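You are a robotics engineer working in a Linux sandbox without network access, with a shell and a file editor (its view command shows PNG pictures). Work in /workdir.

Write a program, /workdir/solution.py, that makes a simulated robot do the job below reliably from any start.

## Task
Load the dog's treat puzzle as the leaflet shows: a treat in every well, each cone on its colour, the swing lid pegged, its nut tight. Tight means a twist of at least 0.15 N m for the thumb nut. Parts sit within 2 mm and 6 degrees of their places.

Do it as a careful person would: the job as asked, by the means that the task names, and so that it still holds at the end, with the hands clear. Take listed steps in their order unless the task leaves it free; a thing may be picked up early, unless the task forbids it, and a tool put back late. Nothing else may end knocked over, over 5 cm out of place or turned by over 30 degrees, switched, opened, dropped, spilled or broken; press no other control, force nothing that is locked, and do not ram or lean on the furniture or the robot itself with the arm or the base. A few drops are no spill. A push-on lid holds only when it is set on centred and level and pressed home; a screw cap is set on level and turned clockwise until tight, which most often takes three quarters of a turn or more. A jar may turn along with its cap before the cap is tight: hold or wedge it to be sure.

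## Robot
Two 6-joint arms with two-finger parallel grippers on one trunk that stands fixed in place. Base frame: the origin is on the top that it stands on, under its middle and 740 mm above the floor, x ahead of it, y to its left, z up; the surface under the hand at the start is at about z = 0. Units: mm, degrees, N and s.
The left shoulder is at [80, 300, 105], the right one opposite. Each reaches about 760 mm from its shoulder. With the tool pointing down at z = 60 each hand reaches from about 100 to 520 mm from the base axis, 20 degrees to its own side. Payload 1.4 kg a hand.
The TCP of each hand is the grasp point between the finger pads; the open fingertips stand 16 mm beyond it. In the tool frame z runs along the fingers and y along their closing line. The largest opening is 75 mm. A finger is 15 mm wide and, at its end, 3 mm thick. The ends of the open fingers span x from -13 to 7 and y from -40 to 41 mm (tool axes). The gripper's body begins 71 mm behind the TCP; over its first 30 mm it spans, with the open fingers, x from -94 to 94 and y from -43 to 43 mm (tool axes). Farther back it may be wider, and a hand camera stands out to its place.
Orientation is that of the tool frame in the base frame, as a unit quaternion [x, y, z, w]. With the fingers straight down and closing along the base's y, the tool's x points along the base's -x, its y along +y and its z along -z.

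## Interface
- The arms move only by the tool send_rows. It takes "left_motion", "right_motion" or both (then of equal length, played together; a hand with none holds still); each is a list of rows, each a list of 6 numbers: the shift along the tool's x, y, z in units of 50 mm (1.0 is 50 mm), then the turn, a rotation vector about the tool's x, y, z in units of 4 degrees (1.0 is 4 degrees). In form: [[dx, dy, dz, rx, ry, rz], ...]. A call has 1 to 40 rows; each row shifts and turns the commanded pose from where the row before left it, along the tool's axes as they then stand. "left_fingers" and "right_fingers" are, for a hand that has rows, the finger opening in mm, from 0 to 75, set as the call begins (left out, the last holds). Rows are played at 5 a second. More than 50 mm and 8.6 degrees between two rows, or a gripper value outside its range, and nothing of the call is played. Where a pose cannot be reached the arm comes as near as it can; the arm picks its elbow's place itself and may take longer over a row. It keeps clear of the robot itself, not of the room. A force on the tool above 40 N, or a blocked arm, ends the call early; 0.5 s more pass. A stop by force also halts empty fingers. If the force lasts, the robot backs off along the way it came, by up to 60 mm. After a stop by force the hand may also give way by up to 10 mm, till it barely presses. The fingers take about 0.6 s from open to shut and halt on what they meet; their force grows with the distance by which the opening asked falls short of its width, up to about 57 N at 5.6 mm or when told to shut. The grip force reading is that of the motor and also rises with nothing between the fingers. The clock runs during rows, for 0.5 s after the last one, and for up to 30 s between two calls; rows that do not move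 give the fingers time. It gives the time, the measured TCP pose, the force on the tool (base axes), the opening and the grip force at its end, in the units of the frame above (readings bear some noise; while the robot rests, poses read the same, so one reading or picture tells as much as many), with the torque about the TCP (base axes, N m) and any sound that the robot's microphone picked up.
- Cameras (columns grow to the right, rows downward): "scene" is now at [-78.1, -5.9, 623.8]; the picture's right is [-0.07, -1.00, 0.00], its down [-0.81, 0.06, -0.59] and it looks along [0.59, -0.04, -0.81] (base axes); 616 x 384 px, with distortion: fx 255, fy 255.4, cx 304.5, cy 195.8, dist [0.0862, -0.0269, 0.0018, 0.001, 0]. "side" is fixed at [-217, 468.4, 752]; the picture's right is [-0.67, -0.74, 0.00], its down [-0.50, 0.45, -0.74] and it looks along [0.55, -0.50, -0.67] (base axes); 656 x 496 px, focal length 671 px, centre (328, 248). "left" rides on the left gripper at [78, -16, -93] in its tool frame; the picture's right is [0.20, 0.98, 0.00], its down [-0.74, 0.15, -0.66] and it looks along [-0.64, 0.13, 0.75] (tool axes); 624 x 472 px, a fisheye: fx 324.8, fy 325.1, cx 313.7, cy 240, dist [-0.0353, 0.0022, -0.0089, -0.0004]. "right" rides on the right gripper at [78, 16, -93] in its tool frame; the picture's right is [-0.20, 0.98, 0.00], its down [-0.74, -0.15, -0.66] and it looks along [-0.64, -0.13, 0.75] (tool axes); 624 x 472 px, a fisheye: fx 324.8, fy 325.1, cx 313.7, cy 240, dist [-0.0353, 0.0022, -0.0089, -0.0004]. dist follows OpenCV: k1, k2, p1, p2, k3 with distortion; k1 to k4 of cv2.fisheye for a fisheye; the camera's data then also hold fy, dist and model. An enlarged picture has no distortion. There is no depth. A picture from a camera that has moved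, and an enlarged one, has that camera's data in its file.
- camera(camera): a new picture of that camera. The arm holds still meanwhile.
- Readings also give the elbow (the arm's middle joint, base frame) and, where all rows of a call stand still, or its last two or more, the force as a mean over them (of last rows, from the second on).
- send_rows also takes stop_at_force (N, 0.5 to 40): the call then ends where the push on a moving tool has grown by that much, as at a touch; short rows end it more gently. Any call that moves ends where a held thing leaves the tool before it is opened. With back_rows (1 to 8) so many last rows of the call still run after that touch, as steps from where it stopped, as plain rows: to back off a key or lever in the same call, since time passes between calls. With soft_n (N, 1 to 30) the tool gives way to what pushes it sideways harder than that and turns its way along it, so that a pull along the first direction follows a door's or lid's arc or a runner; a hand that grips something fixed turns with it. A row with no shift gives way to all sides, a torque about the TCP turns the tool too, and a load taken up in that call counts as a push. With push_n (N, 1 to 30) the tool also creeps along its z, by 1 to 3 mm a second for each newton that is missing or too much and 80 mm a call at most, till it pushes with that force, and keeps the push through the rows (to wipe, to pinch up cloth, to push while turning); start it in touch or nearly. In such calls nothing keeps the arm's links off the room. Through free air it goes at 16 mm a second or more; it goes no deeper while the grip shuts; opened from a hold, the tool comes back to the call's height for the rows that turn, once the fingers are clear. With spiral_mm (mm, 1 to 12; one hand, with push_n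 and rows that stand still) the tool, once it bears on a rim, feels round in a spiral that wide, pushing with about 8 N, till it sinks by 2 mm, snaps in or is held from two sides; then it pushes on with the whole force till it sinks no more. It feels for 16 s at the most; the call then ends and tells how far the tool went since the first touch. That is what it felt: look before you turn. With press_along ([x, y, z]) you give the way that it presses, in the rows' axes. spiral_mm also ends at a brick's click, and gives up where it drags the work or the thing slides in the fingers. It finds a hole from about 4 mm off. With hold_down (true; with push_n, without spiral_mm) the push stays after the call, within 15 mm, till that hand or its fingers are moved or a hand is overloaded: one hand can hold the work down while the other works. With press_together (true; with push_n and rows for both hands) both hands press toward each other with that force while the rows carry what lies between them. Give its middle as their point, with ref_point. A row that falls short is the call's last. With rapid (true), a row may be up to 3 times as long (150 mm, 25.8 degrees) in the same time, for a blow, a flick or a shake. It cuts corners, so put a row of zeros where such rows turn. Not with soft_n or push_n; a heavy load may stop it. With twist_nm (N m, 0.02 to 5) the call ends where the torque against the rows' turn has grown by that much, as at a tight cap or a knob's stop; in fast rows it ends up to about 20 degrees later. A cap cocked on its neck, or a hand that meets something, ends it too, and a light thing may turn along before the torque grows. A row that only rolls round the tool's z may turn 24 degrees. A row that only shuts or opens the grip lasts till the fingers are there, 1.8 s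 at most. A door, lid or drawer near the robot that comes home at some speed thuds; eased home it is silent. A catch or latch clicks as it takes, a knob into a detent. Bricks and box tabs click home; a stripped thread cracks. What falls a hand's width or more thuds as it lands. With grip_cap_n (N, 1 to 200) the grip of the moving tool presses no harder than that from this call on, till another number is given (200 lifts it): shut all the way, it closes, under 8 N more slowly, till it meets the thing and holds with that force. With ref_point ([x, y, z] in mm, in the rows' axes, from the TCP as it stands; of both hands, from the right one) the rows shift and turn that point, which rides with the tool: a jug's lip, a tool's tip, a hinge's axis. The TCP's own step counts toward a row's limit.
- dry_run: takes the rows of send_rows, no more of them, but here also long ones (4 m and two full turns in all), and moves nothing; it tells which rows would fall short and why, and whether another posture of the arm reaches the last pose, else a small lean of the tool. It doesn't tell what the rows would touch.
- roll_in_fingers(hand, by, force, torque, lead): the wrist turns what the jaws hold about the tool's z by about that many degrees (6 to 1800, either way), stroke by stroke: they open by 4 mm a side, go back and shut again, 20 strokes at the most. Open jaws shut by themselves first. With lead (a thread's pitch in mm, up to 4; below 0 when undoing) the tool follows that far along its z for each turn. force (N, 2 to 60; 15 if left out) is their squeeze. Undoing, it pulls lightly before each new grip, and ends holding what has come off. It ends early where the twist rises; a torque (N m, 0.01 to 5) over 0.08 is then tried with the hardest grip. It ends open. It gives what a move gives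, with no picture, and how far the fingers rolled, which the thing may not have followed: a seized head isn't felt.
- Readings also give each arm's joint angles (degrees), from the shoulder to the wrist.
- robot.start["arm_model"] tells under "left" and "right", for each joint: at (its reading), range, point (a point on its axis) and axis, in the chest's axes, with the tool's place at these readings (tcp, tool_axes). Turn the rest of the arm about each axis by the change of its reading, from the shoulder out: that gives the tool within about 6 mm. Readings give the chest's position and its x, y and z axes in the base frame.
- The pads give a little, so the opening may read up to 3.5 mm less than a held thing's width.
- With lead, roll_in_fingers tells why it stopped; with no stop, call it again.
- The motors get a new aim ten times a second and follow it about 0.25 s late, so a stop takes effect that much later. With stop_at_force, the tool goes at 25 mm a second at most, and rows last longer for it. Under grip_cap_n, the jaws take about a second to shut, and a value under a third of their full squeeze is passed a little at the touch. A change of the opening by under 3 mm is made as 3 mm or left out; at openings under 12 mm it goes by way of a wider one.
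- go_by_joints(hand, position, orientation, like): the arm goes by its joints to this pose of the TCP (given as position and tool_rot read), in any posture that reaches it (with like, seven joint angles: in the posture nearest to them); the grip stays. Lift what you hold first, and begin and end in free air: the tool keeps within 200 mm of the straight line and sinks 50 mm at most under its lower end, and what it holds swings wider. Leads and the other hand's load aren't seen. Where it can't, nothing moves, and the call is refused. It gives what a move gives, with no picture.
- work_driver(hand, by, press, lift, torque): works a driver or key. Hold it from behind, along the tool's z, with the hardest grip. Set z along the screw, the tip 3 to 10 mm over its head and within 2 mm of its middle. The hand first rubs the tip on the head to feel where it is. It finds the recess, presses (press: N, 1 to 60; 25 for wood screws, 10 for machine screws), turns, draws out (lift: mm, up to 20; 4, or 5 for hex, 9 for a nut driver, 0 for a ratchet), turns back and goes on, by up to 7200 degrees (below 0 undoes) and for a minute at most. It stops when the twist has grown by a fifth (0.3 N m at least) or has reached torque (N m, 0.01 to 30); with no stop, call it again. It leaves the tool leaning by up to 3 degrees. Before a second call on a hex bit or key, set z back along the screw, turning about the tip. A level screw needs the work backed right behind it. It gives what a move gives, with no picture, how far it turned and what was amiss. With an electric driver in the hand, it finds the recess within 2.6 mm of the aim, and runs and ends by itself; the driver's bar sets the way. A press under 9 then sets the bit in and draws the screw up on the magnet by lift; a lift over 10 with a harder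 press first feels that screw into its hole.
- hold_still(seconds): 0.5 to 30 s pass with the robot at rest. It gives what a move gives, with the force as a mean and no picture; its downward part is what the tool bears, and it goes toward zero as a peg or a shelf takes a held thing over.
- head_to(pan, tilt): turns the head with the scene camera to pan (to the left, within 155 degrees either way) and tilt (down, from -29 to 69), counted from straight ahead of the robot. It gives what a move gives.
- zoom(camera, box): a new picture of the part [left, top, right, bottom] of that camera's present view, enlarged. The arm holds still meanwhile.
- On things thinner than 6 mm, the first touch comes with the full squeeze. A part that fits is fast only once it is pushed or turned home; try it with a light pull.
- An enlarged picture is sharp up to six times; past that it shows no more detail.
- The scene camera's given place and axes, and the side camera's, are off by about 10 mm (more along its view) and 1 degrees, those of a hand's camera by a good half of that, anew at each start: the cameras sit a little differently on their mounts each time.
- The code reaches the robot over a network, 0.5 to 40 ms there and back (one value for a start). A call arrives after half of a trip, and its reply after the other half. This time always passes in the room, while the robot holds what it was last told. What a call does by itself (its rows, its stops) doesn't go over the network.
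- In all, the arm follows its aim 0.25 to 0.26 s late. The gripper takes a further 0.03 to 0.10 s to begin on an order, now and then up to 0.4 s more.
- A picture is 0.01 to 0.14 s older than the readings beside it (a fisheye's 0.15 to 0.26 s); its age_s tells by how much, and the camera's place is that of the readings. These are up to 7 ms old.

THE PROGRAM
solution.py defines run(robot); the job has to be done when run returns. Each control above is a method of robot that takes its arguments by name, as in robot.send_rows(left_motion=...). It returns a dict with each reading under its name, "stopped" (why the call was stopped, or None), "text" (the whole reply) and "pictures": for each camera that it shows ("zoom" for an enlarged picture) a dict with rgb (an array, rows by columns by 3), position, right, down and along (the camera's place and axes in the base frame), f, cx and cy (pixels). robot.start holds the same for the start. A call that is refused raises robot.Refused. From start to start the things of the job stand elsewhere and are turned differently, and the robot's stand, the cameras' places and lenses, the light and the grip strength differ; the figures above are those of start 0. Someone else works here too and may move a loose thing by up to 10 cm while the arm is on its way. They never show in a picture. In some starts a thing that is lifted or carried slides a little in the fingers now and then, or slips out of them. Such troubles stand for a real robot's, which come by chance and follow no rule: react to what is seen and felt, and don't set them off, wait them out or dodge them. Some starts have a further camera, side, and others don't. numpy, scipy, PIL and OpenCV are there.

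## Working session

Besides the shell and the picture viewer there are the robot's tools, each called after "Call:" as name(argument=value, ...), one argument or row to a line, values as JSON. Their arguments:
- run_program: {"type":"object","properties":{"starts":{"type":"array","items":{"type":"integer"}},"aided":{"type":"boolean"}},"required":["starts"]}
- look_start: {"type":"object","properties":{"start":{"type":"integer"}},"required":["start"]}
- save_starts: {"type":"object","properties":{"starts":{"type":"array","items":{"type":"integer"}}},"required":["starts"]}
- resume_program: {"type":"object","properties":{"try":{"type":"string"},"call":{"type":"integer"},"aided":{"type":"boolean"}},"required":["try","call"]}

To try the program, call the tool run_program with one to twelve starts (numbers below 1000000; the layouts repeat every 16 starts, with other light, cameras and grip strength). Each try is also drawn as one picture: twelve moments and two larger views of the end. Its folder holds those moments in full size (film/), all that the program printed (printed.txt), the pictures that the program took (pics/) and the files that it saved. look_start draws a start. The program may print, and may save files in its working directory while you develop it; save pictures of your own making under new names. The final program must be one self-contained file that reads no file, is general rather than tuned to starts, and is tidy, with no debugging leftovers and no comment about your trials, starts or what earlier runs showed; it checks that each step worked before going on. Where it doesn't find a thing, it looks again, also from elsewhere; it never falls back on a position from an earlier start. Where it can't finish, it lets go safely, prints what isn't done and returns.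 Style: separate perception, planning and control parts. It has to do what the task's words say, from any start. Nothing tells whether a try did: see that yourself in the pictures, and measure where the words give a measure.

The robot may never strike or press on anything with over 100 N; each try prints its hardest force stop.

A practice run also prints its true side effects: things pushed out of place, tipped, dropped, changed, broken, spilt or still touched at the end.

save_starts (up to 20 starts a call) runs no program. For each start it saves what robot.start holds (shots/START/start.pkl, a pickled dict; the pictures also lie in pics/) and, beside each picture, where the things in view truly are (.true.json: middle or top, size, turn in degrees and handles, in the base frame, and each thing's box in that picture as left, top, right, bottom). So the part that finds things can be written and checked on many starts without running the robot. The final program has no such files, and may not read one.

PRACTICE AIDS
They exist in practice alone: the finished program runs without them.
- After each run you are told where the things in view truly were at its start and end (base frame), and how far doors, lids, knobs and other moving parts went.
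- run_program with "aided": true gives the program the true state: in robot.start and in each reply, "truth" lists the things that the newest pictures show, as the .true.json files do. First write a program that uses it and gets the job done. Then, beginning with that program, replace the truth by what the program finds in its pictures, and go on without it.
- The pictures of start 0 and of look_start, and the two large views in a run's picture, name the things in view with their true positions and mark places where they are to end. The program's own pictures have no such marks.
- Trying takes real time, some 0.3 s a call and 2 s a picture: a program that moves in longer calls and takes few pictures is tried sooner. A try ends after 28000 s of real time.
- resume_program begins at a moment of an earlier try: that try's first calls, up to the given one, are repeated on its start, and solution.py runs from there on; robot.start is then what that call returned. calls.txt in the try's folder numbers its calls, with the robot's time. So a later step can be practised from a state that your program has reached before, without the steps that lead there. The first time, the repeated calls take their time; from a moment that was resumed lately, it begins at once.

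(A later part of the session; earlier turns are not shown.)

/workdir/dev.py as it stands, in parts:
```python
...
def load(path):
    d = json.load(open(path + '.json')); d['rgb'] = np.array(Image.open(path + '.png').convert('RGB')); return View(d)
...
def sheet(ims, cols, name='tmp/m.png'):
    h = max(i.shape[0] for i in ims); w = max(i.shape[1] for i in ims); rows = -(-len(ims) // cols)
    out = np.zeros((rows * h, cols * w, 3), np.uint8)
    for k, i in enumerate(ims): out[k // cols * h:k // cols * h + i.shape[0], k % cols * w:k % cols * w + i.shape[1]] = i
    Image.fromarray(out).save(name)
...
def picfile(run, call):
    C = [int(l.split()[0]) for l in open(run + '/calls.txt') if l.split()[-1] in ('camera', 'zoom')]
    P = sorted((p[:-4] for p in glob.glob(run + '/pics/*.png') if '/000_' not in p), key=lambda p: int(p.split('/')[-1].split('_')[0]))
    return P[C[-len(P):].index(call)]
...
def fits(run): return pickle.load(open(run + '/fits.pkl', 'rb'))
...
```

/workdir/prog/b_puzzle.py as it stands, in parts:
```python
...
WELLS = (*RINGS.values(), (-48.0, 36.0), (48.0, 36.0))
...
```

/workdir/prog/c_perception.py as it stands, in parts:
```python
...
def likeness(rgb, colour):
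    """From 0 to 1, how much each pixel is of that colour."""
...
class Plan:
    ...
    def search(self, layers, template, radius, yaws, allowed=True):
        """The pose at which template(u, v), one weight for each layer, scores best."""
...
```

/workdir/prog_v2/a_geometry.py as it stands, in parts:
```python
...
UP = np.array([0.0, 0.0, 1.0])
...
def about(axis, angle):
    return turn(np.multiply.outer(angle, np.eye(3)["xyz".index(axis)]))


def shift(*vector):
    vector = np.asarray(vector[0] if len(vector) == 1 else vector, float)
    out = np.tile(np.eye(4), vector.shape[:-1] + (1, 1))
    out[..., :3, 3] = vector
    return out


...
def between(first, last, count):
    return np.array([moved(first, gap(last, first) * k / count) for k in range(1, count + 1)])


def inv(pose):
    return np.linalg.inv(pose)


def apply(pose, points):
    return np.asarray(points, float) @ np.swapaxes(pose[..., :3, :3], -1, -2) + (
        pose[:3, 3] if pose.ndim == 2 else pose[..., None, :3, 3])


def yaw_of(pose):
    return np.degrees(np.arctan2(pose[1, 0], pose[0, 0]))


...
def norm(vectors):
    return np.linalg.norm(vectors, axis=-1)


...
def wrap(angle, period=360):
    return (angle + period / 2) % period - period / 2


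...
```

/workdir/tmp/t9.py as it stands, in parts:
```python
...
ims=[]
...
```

View /workdir/tmp/m.png

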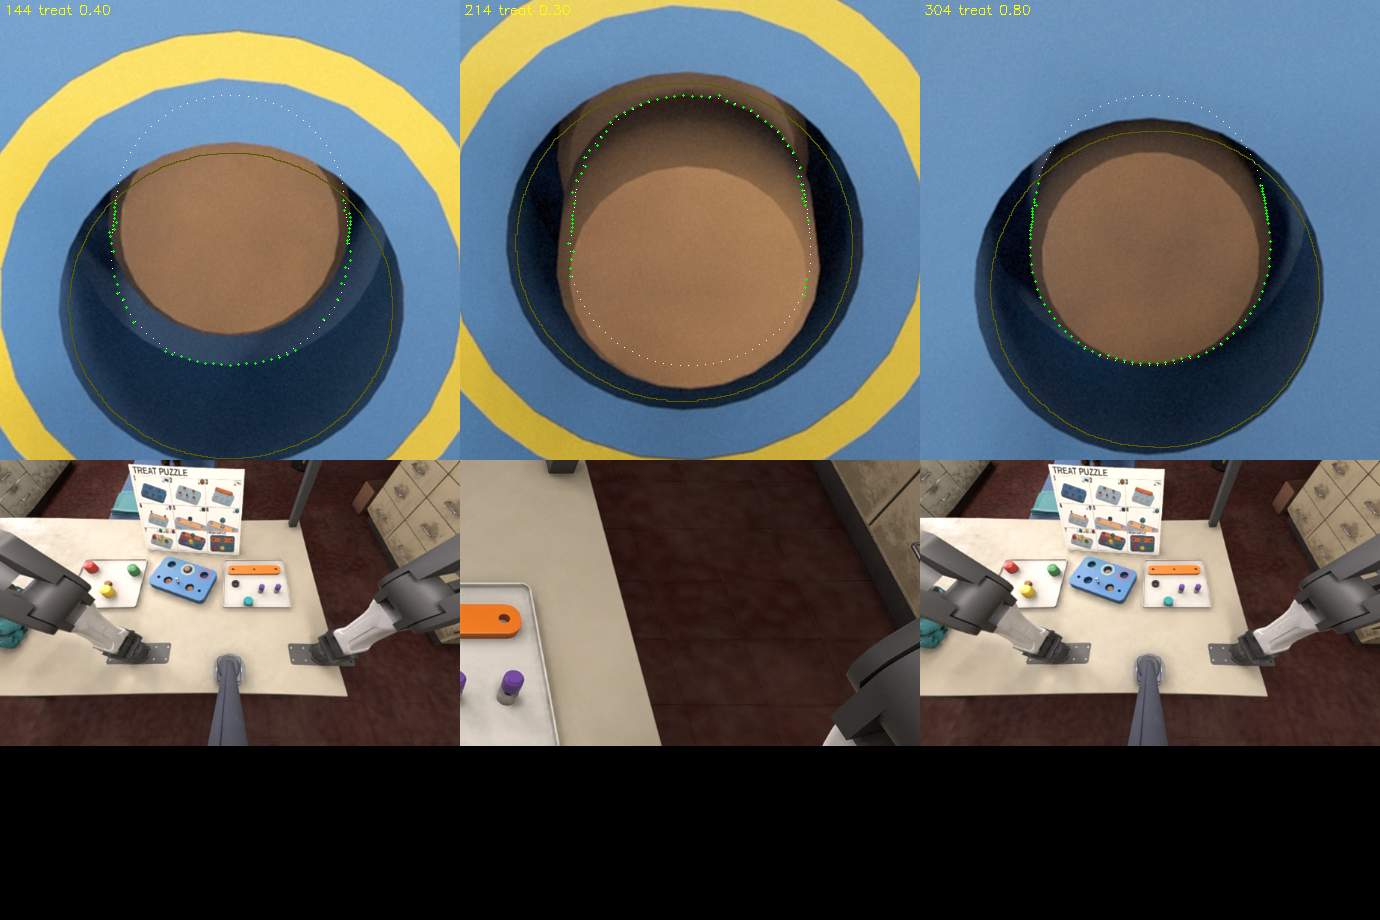

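```bash
cd /workdir && cat > tmp/t26.py <<'EOF'
exec(open('dev.py').read())
import re
for run in sorted(glob.glob('runs/%s_start*'%sys.argv[1])):
    F=fits(run); out=[]; tr=open(run+'/trace.txt').read().split('\n')
    for i,l in enumerate(tr):
        if 'locate_placed treat' in l:
            c=int(l[1:].split()[0]); pl=[f for f in F if f['call']==c and f['kind']=='treat'][0]
            g=[x for x in tr[:i] if 'grip width' in x][-1]; tilt=g.split('tilt ')[1].split()[0]
            H=[f for f in F if f['kind']=='treat' and f['pivot'] is not None and f['call']<c]
            if not H: continue
            h=[f for f in H if f['call']==H[-1]['call']][0]; b=[f for f in F if f['kind']=='board' and f['call']==h['call']+1]
            if not b: continue
            b=b[-1]['pose']; m=apply(inv(b),apply(h['pose'],[0,0,7.5])); w=min(WELLS,key=lambda w:norm(m[:2]-w))
            R=h['pivot'][:3,:3]; before=b[:3,:3]@np.r_[m[:2]-w,0]@R; after=(pl['pose'][:3,3]-pl['guess'][:3,3])@R
            out.append('%s%.1f|t%s(%+.1f,%+.1f>%+.1f,%+.1f)'%('N' if 'NONE' in l else '',norm(after),tilt,*before[:2],*after[:2]))
    print(run[-7:],' '.join(out))
EOF
PYTHONPATH=.:$PYTHONPATH python3 tmp/t26.py 028
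```

```text
start16 1.1|t4(-0.5,+0.6>+0.6,+0.9) 1.2|t0(+0.2,+0.7>+0.9,+0.7) 0.7|t5(-0.0,+0.3>-0.1,+0.7) 0.9|t5(-0.1,-1.2>-0.2,-0.9) 1.6|t4(-0.4,+0.1>+1.5,+0.3)
start17 1.7|t0(+0.4,-0.1>+1.6,-0.5) 0.5|t0(-0.1,-0.1>+0.5,-0.2) 0.6|t0(+0.1,+0.3>+0.5,+0.3) 1.3|t0(+0.3,-0.7>+1.1,-0.7) 3.1|t0(+1.9,+2.0>+1.9,+2.4)
start18 1.5|t0(-0.2,-0.9>+1.4,-0.7) 0.5|t0(-0.3,+0.3>+0.4,+0.3) 0.6|t0(-0.1,-0.7>-0.2,-0.5) 2.8|t0(+0.9,-1.8>+2.4,-1.4) 1.2|t10(-0.1,+0.0>+0.1,+1.2)
start19 1.1|t0(+0.3,-0.5>+0.8,-0.8) 0.6|t0(-0.0,-0.4>+0.3,-0.6) 0.9|t0(+0.1,-0.4>+0.9,-0.2) 0.0|t0(-0.7,+0.0>-0.0,+0.0) 1.9|t0(-1.3,+1.9>-0.5,+1.8)
start20 0.5|t0(-0.3,-0.3>+0.3,-0.4) 1.6|t0(+0.0,+0.0>+1.6,+0.3) 1.1|t0(+0.3,-0.4>+1.0,-0.4) 0.6|t5(-0.5,-0.1>+0.4,-0.4) 0.5|t10(-0.3,+0.4>+0.3,+0.4)
start21 0.4|t0(-0.6,+0.5>+0.1,+0.4) 1.0|t0(-0.3,+0.9>+0.6,+0.8) 2.2|t0(-0.5,+0.8>+1.9,+1.1) 1.4|t0(-2.0,+0.1>-1.4,-0.2) 2.1|t0(+0.3,-0.3>+1.6,-1.3)
start22 1.3|t0(+0.5,-0.5>+1.3,-0.1) 0.7|t0(-0.4,+0.6>+0.4,+0.6) 0.8|t5(+0.1,+0.7>+0.7,+0.4) 1.4|t0(+0.3,+0.6>+0.5,+1.3) 0.9|t0(-0.3,+0.6>+0.6,+0.7)
start23 1.4|t0(+0.8,-0.2>+1.4,-0.2) 2.2|t0(+0.0,-0.0>+2.1,+0.4) 2.0|t0(+0.8,-0.6>+2.0,-0.2) 1.1|t0(-1.4,-1.5>-0.2,-1.1) 1.5|t0(-0.3,+0.7>+0.6,+1.4)
start24 2.4|t0(-0.5,-0.2>+2.3,+0.6) 1.2|t0(-1.4,-1.0>-0.5,-1.1) 0.4|t0(-0.9,+0.5>-0.1,+0.4) 0.6|t0(-0.1,+0.4>+0.4,+0.4)
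start25 1.0|t0(+0.6,+0.7>+1.0,+0.1) 0.3|t0(+0.2,-0.1>+0.2,+0.2) 1.7|t5(+0.8,-0.0>+1.7,+0.5) 1.6|t0(+0.5,-0.2>+1.5,-0.5)
start26 1.0|t0(+0.1,-0.5>+0.9,-0.6) 2.4|t0(-0.4,-0.0>+2.4,-0.1) 0.9|t0(-0.0,-0.6>+0.8,-0.5) 3.9|t5(-0.2,+0.7>+3.9,-0.2) 1.2|t5(+0.4,+0.4>+1.2,-0.0)
start28 0.6|t0(-0.1,-0.3>+0.3,-0.5) N1.9|t0(+0.2,-0.7>+1.9,-0.4) N5.2|t0(+0.0,+0.3>-4.9,+1.7) N7.0|t0(+0.0,+0.3>-6.9,+1.3) 1.0|t0(-0.2,+0.5>+0.8,-0.6)
```

```bash
cd /workdir && cat > tmp/t27.py <<'EOF'
exec(open('dev.py').read())
rows=[]
for run in sorted(glob.glob('runs/%s_start*'%sys.argv[1])):
    F=fits(run); tr=open(run+'/trace.txt').read().split('\n')
    for i,l in enumerate(tr):
        if 'locate_placed treat' in l and 'NONE' not in l:
            c=int(l[1:].split()[0]); pl=[f for f in F if f['call']==c and f['kind']=='treat'][0]
            H=[f for f in F if f['kind']=='treat' and f['pivot'] is not None and f['call']<c]
            h=[f for f in H if f['call']==H[-1]['call']][0]; b=[f for f in F if f['kind']=='board' and f['call']==h['call']+1][-1]['pose']
            m=apply(inv(b),apply(h['pose'],[0,0,7.5])); w=min(WELLS,key=lambda w:norm(m[:2]-w))
            R=h['pivot'][:3,:3]; before=b[:3,:3]@np.r_[m[:2]-w,0]@R; after=(pl['pose'][:3,3]-pl['guess'][:3,3])@R
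            g=[x for x in tr[:i] if 'grip width' in x][-1]
            rows.append([*(after-before)[:2], *np.degrees(h['pose'][:3,2]@b[:3,:3]*[1,1,0]@b[:3,:3].T@R)[:2], m[2]-7.5, *(inv(h['pivot'])@h['pose'])[[0,1,2],3], float(g.split('width ')[1].split()[0]), int(run[-2:])])
rows=np.array(rows); rows=rows[np.argsort(-rows[:,0])]
print('dx dy leanx leany footz holdx holdy holdz width'); print(rows[:14]); print(rows[-6:]); print(np.corrcoef(rows.T)[0]); print(np.median(rows,0))
EOF
PYTHONPATH=.:$PYTHONPATH python3 tmp/t27.py 028
```

```text
dx dy leanx leany footz holdx holdy holdz width
[[ 4.13 -0.93  0.27  0.04 -0.69 -0.29 -0.01 10.78 23.4  26.  ]
 [ 2.78 -0.06  0.33  0.04  1.65 -0.32 -0.12  8.87 23.9  26.  ]
 [ 2.76  0.8  -0.31 -0.19 -1.76 -1.   -0.13 10.43 23.8  24.  ]
 [ 2.33  0.21  0.16  0.34 -0.1  -0.03 -0.02  9.91 23.6  21.  ]
 [ 2.12  0.43  0.42 -0.14  1.54 -1.17 -0.01 10.34 23.8  23.  ]
 [ 1.94  0.23  0.35  0.14  0.72 -2.32  0.36 11.47 23.7  16.  ]
 [ 1.57  0.22  0.41 -0.05 -1.29 -1.5   0.21  9.46 23.8  20.  ]
 [ 1.56  0.26  0.39 -0.18  1.43 -1.62  0.45  9.18 24.   18.  ]
 [ 1.56  0.35 -0.07 -0.12  1.32 -0.22  0.5  11.14 23.6  18.  ]
 [ 1.33 -0.99  0.15  0.18  1.19 -1.02 -0.16  9.91 23.6  21.  ]
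 [ 1.24 -0.33  0.47  0.28  0.84 -1.22 -0.01 11.24 23.5  17.  ]
 [ 1.17  0.34  0.33  0.09  1.21 -2.66  0.08 11.   23.5  23.  ]
 [ 1.15  0.34  0.12 -0.29  0.23 -1.73  0.25  9.73 23.7  16.  ]
 [ 1.14  0.37  0.23 -0.12 -0.39  0.39 -0.06 10.78 23.8  23.  ]]
[[ 0.17  0.73  0.03  0.05 -0.52 -0.62  0.52 10.24 24.2  22.  ]
 [-0.02  0.31  0.24  0.21  1.13 -1.53 -0.05  9.53 23.8  25.  ]
 [-0.02  0.37  0.14 -0.06  1.04 -3.34 -0.12 11.34 23.5  17.  ]
 [-0.05  0.4   0.25 -0.18 -0.84 -2.74  0.11  9.32 23.7  16.  ]
 [-0.06  0.12  0.49  0.06  1.75  1.56  0.11 10.78 24.   18.  ]
 [-0.09  0.28  0.01 -0.08 -0.58 -1.83  0.17  9.4  23.9  16.  ]]
[ 1.   -0.14 -0.1   0.03  0.06  0.18  0.   -0.03 -0.12  0.25]
[ 0.79 -0.01  0.27  0.03 -0.13 -1.17  0.05 10.36 23.7  21.  ]
```

```bash
cd /workdir && cat > tmp/ins.py <<'EOF'
import sys,glob,re
for run in sorted(glob.glob('runs/%s_start*'%sys.argv[1])):
    kind=None; out={}; held=False
    for l in open(run+'/trace.txt'):
        m=re.search(r'==== (\w+) (.*) from',l)
        if m: kind=m.group(2); held=False
        if 'grip width' in l: held=True
        if 'plan_tightening' in l: kind='tighten'; out.setdefault('thumb nut',[]).append('T'+l.split('====')[1].strip())
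        if not held or kind in('treat',None): continue
        o=out.setdefault(kind.split()[-1] if 'cone' in kind else 'thumb nut' if kind=='tighten' else kind,[])
        if 'lower left' in l and kind!='tighten': o.append(l.split('lower left ')[1].split()[0])
        if 'first touch' in l: o.append('S'+re.search(r'touch: (\[.*?\])',l).group(1).replace(' ',''))
        if 'twist True' in l or 'twist False' in l and kind!='tighten': o.append(' '.join(l.split('] ')[1].split()[1:5]))
        if 'inspect' in l: o.append('|')
    print(run[-7:], *['%s: %s'%(k,' '.join(v)[:int(sys.argv[2])]) for k,v in out.items() if k in sys.argv[3].replace('_',' ')],sep='  ')
EOF
python3 tmp/ins.py 028 170 thumb_nut,spacer;  python3 tmp/ins.py 028 150 peg,cone
```

```text
start16  spacer: 7.1 S[0.2,-0.8,-6.7] 0.4 |  thumb nut: 1.6 False 0.25 at 20/20 | Tright 230 deg tilt 0 True 0.25 at 1/46 True 0.60 at 7/46 |
start17  spacer: 22.9 S[-0.2,0.6,0.0] 20.6 S[-0.6,0.0,-0.2] 20.4 17.8 S[-0.2,0.1,0.3] 15.7 S[-0.3,-0.2,0.0] 15.5 19.4 S[0.5,-0.5,0.6] 18.0 S[-0.3,0.0,-1.0] 17.7 2.0 15.7 S[6.4,2.7,-11.8] 
start18  spacer: 7.3 S[-1.0,-0.6,-5.4] 1.4 |  thumb nut: 1.6 False 0.25 at 16/16 | Tright 230 deg tilt 0 True 0.25 at 4/46 True 0.60 at 12/46 |
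start19  spacer: 22.8 S[-0.7,2.4,-15.4] 6.8 S[-0.2,0.2,0.0] 5.3 16.4 S[-0.2,-0.1,0.5] 14.9 S[-0.4,0.1,-0.5] 15.0 16.5 S[-0.2,0.1,0.6] 14.4 S[-0.3,0.0,-0.6] 14.5 0.1 22.9 S[-0.6,2.3,-21.6]  thumb nut: 4.9 S[-0.2,0.0,0.4] 3.1 False 0.25 at 2/2 |
start20  spacer: 2.4 |  thumb nut: 1.5 False 0.25 at 16/16 | Tleft 230 deg tilt 0 True 0.25 at 5/46 True 0.60 at 8/46 |
start21  spacer: 7.1 S[0.2,0.1,-5.7] 1.5 |  thumb nut: 1.4 False 0.25 at 24/24 | Tright 230 deg tilt 0 True 0.25 at 44/46 True 0.25 at 0/46 True 0.60 at 4/46 |
start22  spacer: 1.2 |
start23  spacer: 7.3 S[-1.1,-0.6,-6.3] 1.1 |
start24
start25
start26  spacer: 7.7 S[0.0,0.2,-0.2] 5.9 S[-0.7,-0.3,-6.0] 1.5 |  thumb nut: 4.3 S[-1.3,-0.2,-5.5] -2.9 False 0.25 at 1/1 | Tright 220 deg tilt 5 True 0.25 at 38/44 True 0.60 at 41/44 |
start28
start16  peg: 1.6 | 2.0 |  cone: 1.4 | 0.9 0.6 | 1.0 1.0 |
start17  peg: 1.4 | 2.4 |
start18  peg: 2.1 | 2.4 |  cone: 1.4 | 1.7 | 1.6 1.7 |
start19  peg: 1.6 1.9 | 1.7 |
start20  peg: 1.6 | 2.5 |  cone: 2.3 | 1.1 | 1.5 |
start21  peg: 2.0 1.5 | 1.5 |  cone: 1.0 | 0.8 | 6.6 S[-0.1,0.0,-0.4] 5.6 S[0.2,0.6,0.0] 5.5 1.4 |
start22  peg: 1.6 | 1.7 |
start23  peg: 1.8 | 2.5 |
start24
start25
start26  peg: 1.5 | 27.4 S[0.2,0.2,-0.4] 23.8 S[-0.3,-0.1,0.0] 23.6 8.1 27.1 S[0.0,0.0,-0.4] 23.8 S[-0.5,0.1,0.0] 23.6 4.5 -3.9 1.8 |  cone: 1.0 | 0.6 | 1.0 |
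start28
```

```bash
cd /workdir && cat > tmp/t28.py <<'EOF'
exec(open('dev.py').read())
run='runs/028_start17'; ims=[]
for c in (923,929,933,934):
    try: v=load(picfile(run,c))
    except ValueError: continue
    im=np.uint8(v.image); m=likeness(cv2.GaussianBlur(v.image,(0,0),1),'black')>.5
    im[m&(cv2.erode(np.uint8(m),np.ones((3,3)))==0)]=(255,0,255); ims.append(cv2.resize(im,(620,620*im.shape[0]//im.shape[1])))
sheet(ims,4)
EOF
PYTHONPATH=.:$PYTHONPATH python3 tmp/t28.py; sed -n 921,937p runs/028_start17/calls.txt | tr '\n' ';'
```

```text
921 1594.6 s send_rows;922 1595.5 s send_rows;923 1595.5 s camera;924 1595.6 s zoom;925 1596.6 s send_rows;926 1597.5 s send_rows;927 1605.4 s send_rows;928 1605.4 s camera;929 1606.1 s zoom;930 1606.1 s camera;931 1606.2 s zoom;932 1606.3 s zoom;933 1606.4 s zoom;934 1606.5 s zoom;935 1606.6 s zoom;936 1606.7 s zoom;937 1609.6 s send_rows;
```

View /workdir/tmp/m.png

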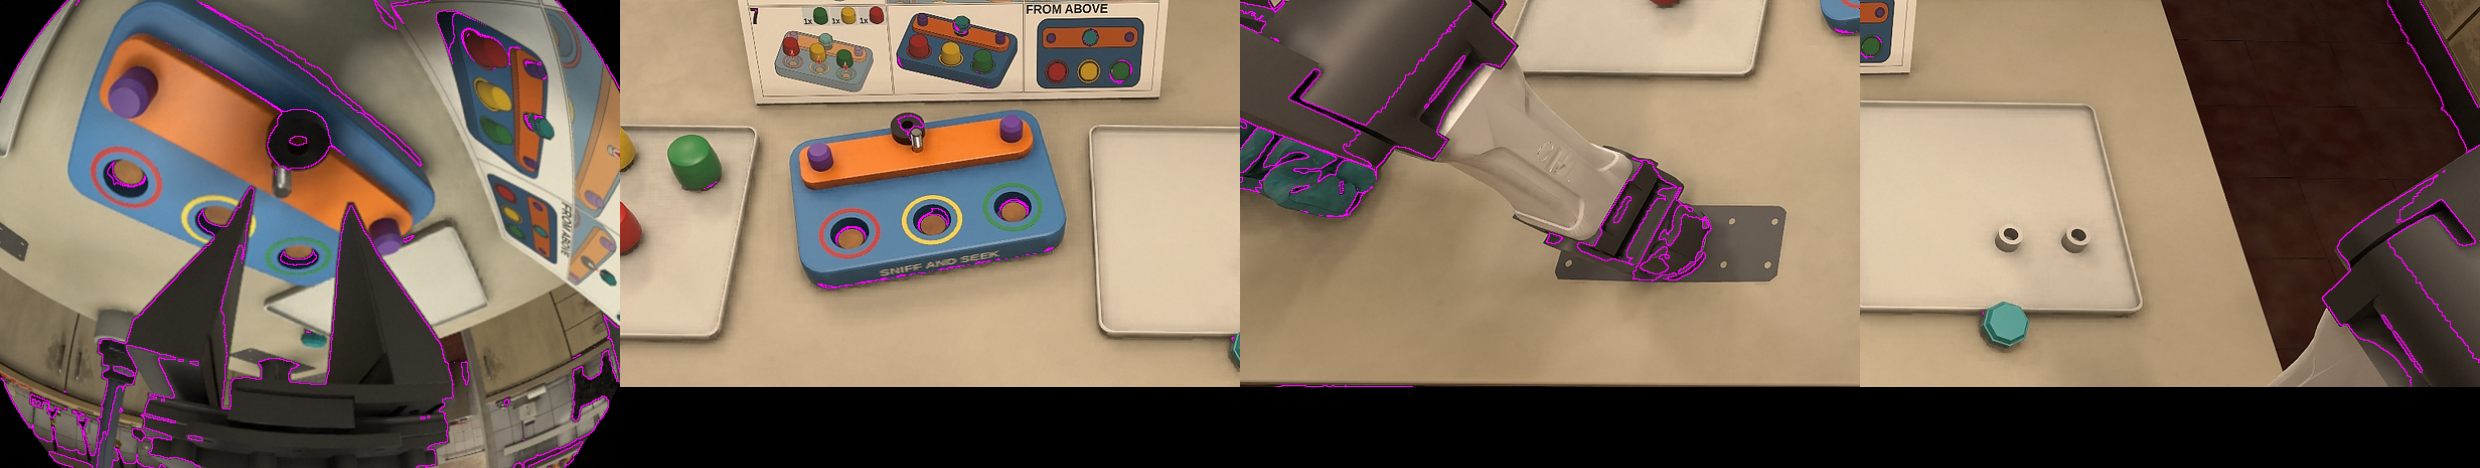

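```bash
cd /workdir && cat > tmp/t29.py <<'EOF'
exec(open('dev.py').read())
v=load(picfile('runs/028_start17',929)); s=v.size[0]/620
c=np.array([907-620,127])*s
for d in [(-12,0),(-8,-8),(0,-11),(8,-8),(12,0),(-10,8),(-4,12)]:
    p=(c+np.array(d)*s).astype(int); rgb=cv2.GaussianBlur(v.image,(0,0),1)[p[1],p[0]]; print(rgb.round(), end=' ')
print()
import re
TR={16:(373,-61,75),17:(381,82,-78),18:(366,-10,101),19:(370,92,-90),20:(295,-14,70),21:(281,-54,-175),22:(338,-79,173),23:(297,-55,7),24:(239,-91,-162),25:(264,-82,-14),26:(354,47,-172),28:(357,187,68)}
bases=np.array([[60,300,0],[60,-300,0.]])
for n,t in TR.items():
    B=[]
    for l in open('runs/028_start%d/trace.txt'%n):
        if 'calibrate misfit' in l:
            a=[float(x) for x in re.findall(r'-?\d+\.?\d*',l.split('board')[1].split('dq')[0])]; B.append(shift(*a[:3])@about('z',a[3]))
    B=B[-2:]; f=np.array([apply(inv(b),x) for b,x in zip(B,bases)]); d=f[0]-f[1]
    new=shift(bases.mean(0)+UP*32)@about('z',90-np.degrees(np.arctan2(d[1],d[0])))@shift(-f.mean(0)*[1,1,0]); old=between(*B,2)[0]
    print(n,'old',old[:2,3]-t[:2],round(wrap(yaw_of(old)-t[2]),1),'new',new[:2,3]-t[:2],round(wrap(yaw_of(new)-t[2]),1),'span',norm(d).round(1))
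EOF
PYTHONPATH=.:$PYTHONPATH python3 tmp/t29.py
```

```text
[65. 57. 50.] [63. 55. 49.] [62. 54. 47.] [61. 54. 48.] [61. 52. 46.] [68. 52. 41.] [51. 25. 12.] 
16 old [-11.2  -1. ] -0.2 new [-11.81 -11.99] -2.3 span 606.3
17 old [ 5.35 -1.05] -0.1 new [3.8  8.83] 1.6 span 607.7
18 old [-10.45  -2.3 ] -0.9 new [-10.24  -3.63] -1.1 span 606.3
19 old [-7.75 -3.35] 0.1 new [-8.49  2.58] 1.2 span 605.7
20 old [-1.7 -1.1] -0.7 new [-0.63 -0.83] -0.6 span 603.0
21 old [-2.45 -0.3 ] -0.1 new [0.83 4.58] 1.2 span 608.5
22 old [ 8.75 -1.15] -0.3 new [ 8.16 -4.13] -0.9 span 600.4
23 old [-20.   -1.8] -0.8 new [-23.77  -8.7 ] -2.6 span 605.1
24 old [-0.65  2.2 ] -0.2 new [-3.51 -0.85] -1.1 span 600.4
25 old [-2.4  0.8] -0.4 new [-1.26  1.01] -0.3 span 602.2
26 old [-1.5  -5.55] -1.0 new [ -1.18 -12.02] -2.3 span 603.9
28 old [2.35 2.1 ] 0.8 new [ 5.94 -5.  ] -0.6 span 598.1
```

```bash
cd /workdir && wc -l prog/*.py && cat build.sh && cat prog/a_geometry.py prog/b_puzzle.py
```

```text
  117 prog/a_geometry.py
  149 prog/b_puzzle.py
  434 prog/c_perception.py
  427 prog/d_planning.py
  268 prog/e_control.py
  156 prog/f_lookout.py
  269 prog/g_job.py
 1820 total
#!/bin/sh
# build.sh [final] | build.sh [experiment.py or -] [checkpoint]
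cd /workdir; cat prog/[a-z]_*.py > solution.py
if [ "$1" != final ]; then
  cat devtail.py >> solution.py
  [ -f "$1" ] && cat "$1" >> solution.py
  [ -n "$2" ] && python3 -c "import sys,zlib,base64; print('_RESUME =', base64.b64encode(zlib.compress(open('$2','rb').read())))" >> solution.py
fi
(cd tmp; PYTHONPATH=..:$PYTHONPATH python3 -B -c "import solution") && wc -l solution.py
"""Loads the dog's treat puzzle: treats, swing lid, pegs, spacer, thumb nut and cones, in the leaflet's order."""
from contextlib import suppress
from dataclasses import dataclass, field, replace
from functools import partial

import cv2
import numpy as np
from scipy.ndimage import gaussian_filter1d
from scipy.spatial.transform import Rotation

# ======================================================================================================================
# Geometry. Poses are 4 x 4 matrices; lengths are in mm and angles in degrees.
# ======================================================================================================================

UP = np.array([0.0, 0.0, 1.0])


def turn(vector):
    """The pose, or stack of poses, that turns about the origin by a rotation vector."""
    vector = np.asarray(vector, float)
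    out = np.tile(np.eye(4), vector.shape[:-1] + (1, 1))
    out[..., :3, :3] = Rotation.from_rotvec(vector.reshape(-1, 3), degrees=True).as_matrix().reshape(out[..., :3, :3].shape)
    return out


def about(axis, angle):
    return turn(np.multiply.outer(angle, np.eye(3)["xyz".index(axis)]))


def shift(*vector):
    vector = np.asarray(vector[0] if len(vector) == 1 else vector, float)
    out = np.tile(np.eye(4), vector.shape[:-1] + (1, 1))
    out[..., :3, 3] = vector
    return out


def pose_of(axes, position):
    out = shift(position)
    out[:3, :3] = Rotation.from_matrix(np.asarray(axes, float).T).as_matrix()
    return out


def nudge(six):
    return shift(six[:3]) @ turn(six[3:6])


def moved(pose, six):
    """The pose shifted, and turned about its own origin, along the axes that it is given in."""
    out = turn(six[3:6]) @ pose
    out[:3, 3] = pose[:3, 3] + six[:3]
    return out


def rotation_of(pose):
    return Rotation.from_matrix(pose[..., :3, :3]).as_rotvec(degrees=True)


def gap(target, pose):
    """The six numbers with which moved() takes the pose to the target."""
    return np.r_[target[:3, 3] - pose[:3, 3], rotation_of(target[:3, :3] @ pose[:3, :3].T)]


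def between(first, last, count):
    return np.array([moved(first, gap(last, first) * k / count) for k in range(1, count + 1)])


def inv(pose):
    return np.linalg.inv(pose)


def apply(pose, points):
    return np.asarray(points, float) @ np.swapaxes(pose[..., :3, :3], -1, -2) + (
        pose[:3, 3] if pose.ndim == 2 else pose[..., None, :3, 3])


def yaw_of(pose):
    return np.degrees(np.arctan2(pose[1, 0], pose[0, 0]))


def lean_of(pose):
    return np.degrees(np.arccos(np.clip(pose[2, 2], -1, 1)))


def norm(vectors):
    return np.linalg.norm(vectors, axis=-1)


def unit(vectors):
    return vectors / (norm(vectors)[..., None] + 1e-12)


def distance_to(points, start, end):
    """From a line segment."""
    along = np.clip((points - start) @ (end - start) / norm(end - start) ** 2, 0, 1)
    return norm(points - start - along[..., None] * (end - start))


def wrap(angle, period=360):
    return (angle + period / 2) % period - period / 2


def ramp(x, zero, one):
    return np.clip((x - zero) / (one - zero), 0, 1)


def solve(residuals, spread, scale=None, start=0.0, rounds=5):
    """Least squares, each unknown expected within its spread of zero; residuals far beyond scale are ignored."""
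    prior = np.diag(1 / np.asarray(spread, float) ** 2)
    x = np.zeros(len(prior)) + start
    for _ in range(rounds):
        r = residuals(x)
        jacobian = np.stack([(residuals(x + step) - r) / 1e-3 for step in 1e-3 * np.eye(len(x))], 1)
        weight = np.ones(len(r)) if scale is None else 1 / (scale * (1 + (r / scale) ** 2)) ** 2
        x -= np.linalg.solve(jacobian.T @ (jacobian * weight[:, None]) + prior, jacobian.T @ (weight * r) + prior @ x)
    return x, residuals(x)


# ======================================================================================================================
# The puzzle. A part's origin is the middle of its foot; the board's is the middle of its top.
# ======================================================================================================================

BOARD_SIZE, BOARD_TOP = (244.0, 156.0), 32.0
RINGS = {"red": (-75.0, -40.0), "yellow": (0.0, -40.0), "green": (75.0, -40.0)}
WELLS = (*RINGS.values(), (-48.0, 36.0), (48.0, 36.0))
WELL_RADIUS, WELL_DEPTH = 17.3, 22.5
STUD, STUD_HEIGHT = (0.0, 36.0), 33.0
THREAD_START, THREAD_PITCH = 30.0, 1.5
PEG_HOLES = ((-90.0, 36.0), (90.0, 36.0))
PEG_SHANK, CONE_SPIGOT = 24.0, 7.5
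TRAY_SIZE, TRAY_FLOOR, TRAY_RIM = (260.0, 240.0), 4.0, 12.0
LEAFLET_WIDTH = 400.0


def lathed(profile, sides=48, phase=0.0):
    angles = (np.arange(sides) + phase) * 2 * np.pi / sides
    return np.vstack([np.c_[r * np.cos(angles), r * np.sin(angles), np.full(sides, z)] for r, z in profile])


def slab(length, width, corner, profile):
    """A rounded rectangle; the profile gives the inset at each height."""
    points = lathed([(corner - inset, z) for inset, z in profile], phase=0.5)
    points += np.sign(points) * [length / 2 - corner, width / 2 - corner, 0]
    return np.vstack([points, *(points[::3] * [share, 1, 1] for share in (0.2, 0.6))])


@dataclass(frozen=True, eq=False)
class Kind:
    name: str
    colour: str
    solids: tuple           # corners of its convex pieces, the body first
    circles: tuple = ()     # (x, y, z, radius, what lies inside) on its flat top; below 0: what lies outside
    height: float = 0.0
    width: float = 0.0      # between the fingers
    waist: float = 0.0      # height of the middle of the band that the fingers hold
    grip: float = 0.0       # height of the fingertips when they come from above
    squeeze: float = 25.0   # N
    period: float = 0.0     # turn after which it offers the fingers the same faces; 0 if it is round
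    rests: tuple = (0,)     # leans at which it can come to rest

    @property
    def points(self):
        return np.vstack(self.solids)

    @property
    def body(self):
        """The kind without the shank or spigot that is out of sight when it stands in a hole."""
        return self if self.period else replace(self, solids=self.solids[:1])

    def resting(self, lean):
        """Its pose at a lean, with its middle over the origin of the floor."""
        pose = about("y", lean) @ shift(0, 0, -self.height / 2)
        return shift(0, 0, -apply(pose, self.points)[:, 2].min()) @ pose


BOARD = Kind("board", "blue", (slab(*BOARD_SIZE, 24.5, [(2, -30), (0.2, -28.2), (0.2, -1.8), (2, 0)]),), (
    *((x, y, 0, radius, colour) for colour, (x, y) in RINGS.items() for radius in (27.46, -23.25)),
    *((x, y, 0, WELL_RADIUS, "hole") for x, y in WELLS),
    *((x, y, 0, 6.4, "hole") for x, y in PEG_HOLES)))
TREAT = Kind("treat", "brown", (lathed([(11.2, 0), (12.47, 2), (12.47, 13), (11.2, 15)]),),
             height=15, width=25, waist=7.5, grip=4.5, squeeze=5, rests=(0, 90))
LID = Kind("swing lid", "orange", (slab(220, 45, 11.5, [(0.5, 0), (0, 0.5), (0, 10.5), (0.5, 11)]),),
           ((-90, 0, 11, 7.0, "hole"), (0, 0, 11, 5.6, "hole"), (90, 0, 11, 7.0, "hole")),
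           height=11, width=45, waist=5.5, grip=2.5, squeeze=35, period=180)
PEG = Kind("peg", "purple", (lathed([(11, PEG_SHANK), (11, 37.7), (8, 42)]), lathed([(4.5, 0), (5.9, 2), (5.9, PEG_SHANK)])),
           height=42, width=22, waist=31, grip=26, rests=(0, 90))
SPACER = Kind("spacer", "black", (lathed([(16, 0), (16, 10)]),), height=10, width=32, waist=5, grip=2.5, rests=(0, 90))
NUT = Kind("thumb nut", "teal",
           (lathed([(20, 6), (20, 16)], 8, 0.5), lathed([(18.4, 16), (16, 21)], 8, 0.5), lathed([(12, 0), (12, 6)])),
           height=21, width=39.5, waist=11, grip=4, squeeze=45, period=45, rests=(0, 90, 180))
CONES = {colour: Kind(colour + " cone", colour,
                      (lathed([(22, CONE_SPIGOT), (21.6, 23), (19.5, 37.7), (12, 39.2), (4, 40)]),
                       lathed([(15, 0), (16.5, 1.5), (16.5, CONE_SPIGOT)])),
                      height=40, width=43, waist=19, grip=12, rests=(0, 90, 180)) for colour in RINGS}
PARTS = (TREAT, LID, PEG, SPACER, NUT, *CONES.values())


def levelled(board):
    return shift(*board[:2, 3], BOARD_TOP) @ about("z", yaw_of(board))


def aligned(kind, pose, like):
    """The same pose of a part, turned within its symmetry to be nearest to another."""
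    turned = inv(pose) @ like
    angle = np.degrees(np.arctan2(turned[1, 0] - turned[0, 1], turned[0, 0] + turned[1, 1]))
    return pose @ about("z", angle - wrap(angle, kind.period) if kind.period else angle)


@dataclass(eq=False)
class Thing:
    kind: Kind
    pose: np.ndarray
    doubt: float = 0.0      # counts against taking it

    @property
    def middle(self):
        return apply(self.pose, UP * self.kind.height / 2)

    @property
    def points(self):
        return apply(self.pose, self.kind.points)

    def kin(self, others, within):
        """Those of the others that are of its kind and near it."""
        return [other for other in others if other.kind is self.kind and norm((other.middle - self.middle)[:2]) < within]


@dataclass(eq=False)
class Place:
    """Where a part belongs, in the frame of the board."""
    kind: Kind
    xy: tuple
    seat: float         # height of the part's foot when it is home
    entry: float        # and where it may first touch on its way there
    leeway: float       # by which it may be off the middle as it goes in
    thread: float = 0.0     # by which it has then to be screwed down
    filled: bool = False

    @property
    def done(self):
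        return self.filled and not self.thread

    @property
    def release(self):
        """The height at which the fingers let go. They don't fit into a well, so a treat falls the last bit."""
        return 0.0 if self.kind is TREAT else self.seat

    def pose(self, board, z=None):
        return board @ shift(*self.xy, self.seat if z is None else z)

    def holds(self, pose, board):
        """Whether a part seen at this pose is home. A treat has room to lie anywhere in its well."""
        miss = gap(pose, self.pose(board))
        return norm(miss[:2]) < (6 if self.kind is TREAT else 3) and (self.kind is not LID or abs(miss[5]) < 5)


def leaflet_steps():
    """The places to be filled, step by step as the leaflet shows them."""
    lid, spacer = LID.height, LID.height + SPACER.height
    return [[Place(TREAT, xy, -WELL_DEPTH, -TREAT.grip, 0.7) for xy in WELLS],
            [Place(LID, STUD, 0, STUD_HEIGHT, 0.6)],
            [Place(PEG, xy, lid - PEG_SHANK, lid, 0.9) for xy in PEG_HOLES],
            [Place(SPACER, STUD, lid, STUD_HEIGHT, 0.6)],
            [Place(NUT, STUD, THREAD_START, STUD_HEIGHT, 0.6, thread=THREAD_START - spacer)],
            [Place(CONES[colour], xy, -CONE_SPIGOT, 0, 0.9) for colour, xy in RINGS.items()]]
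```

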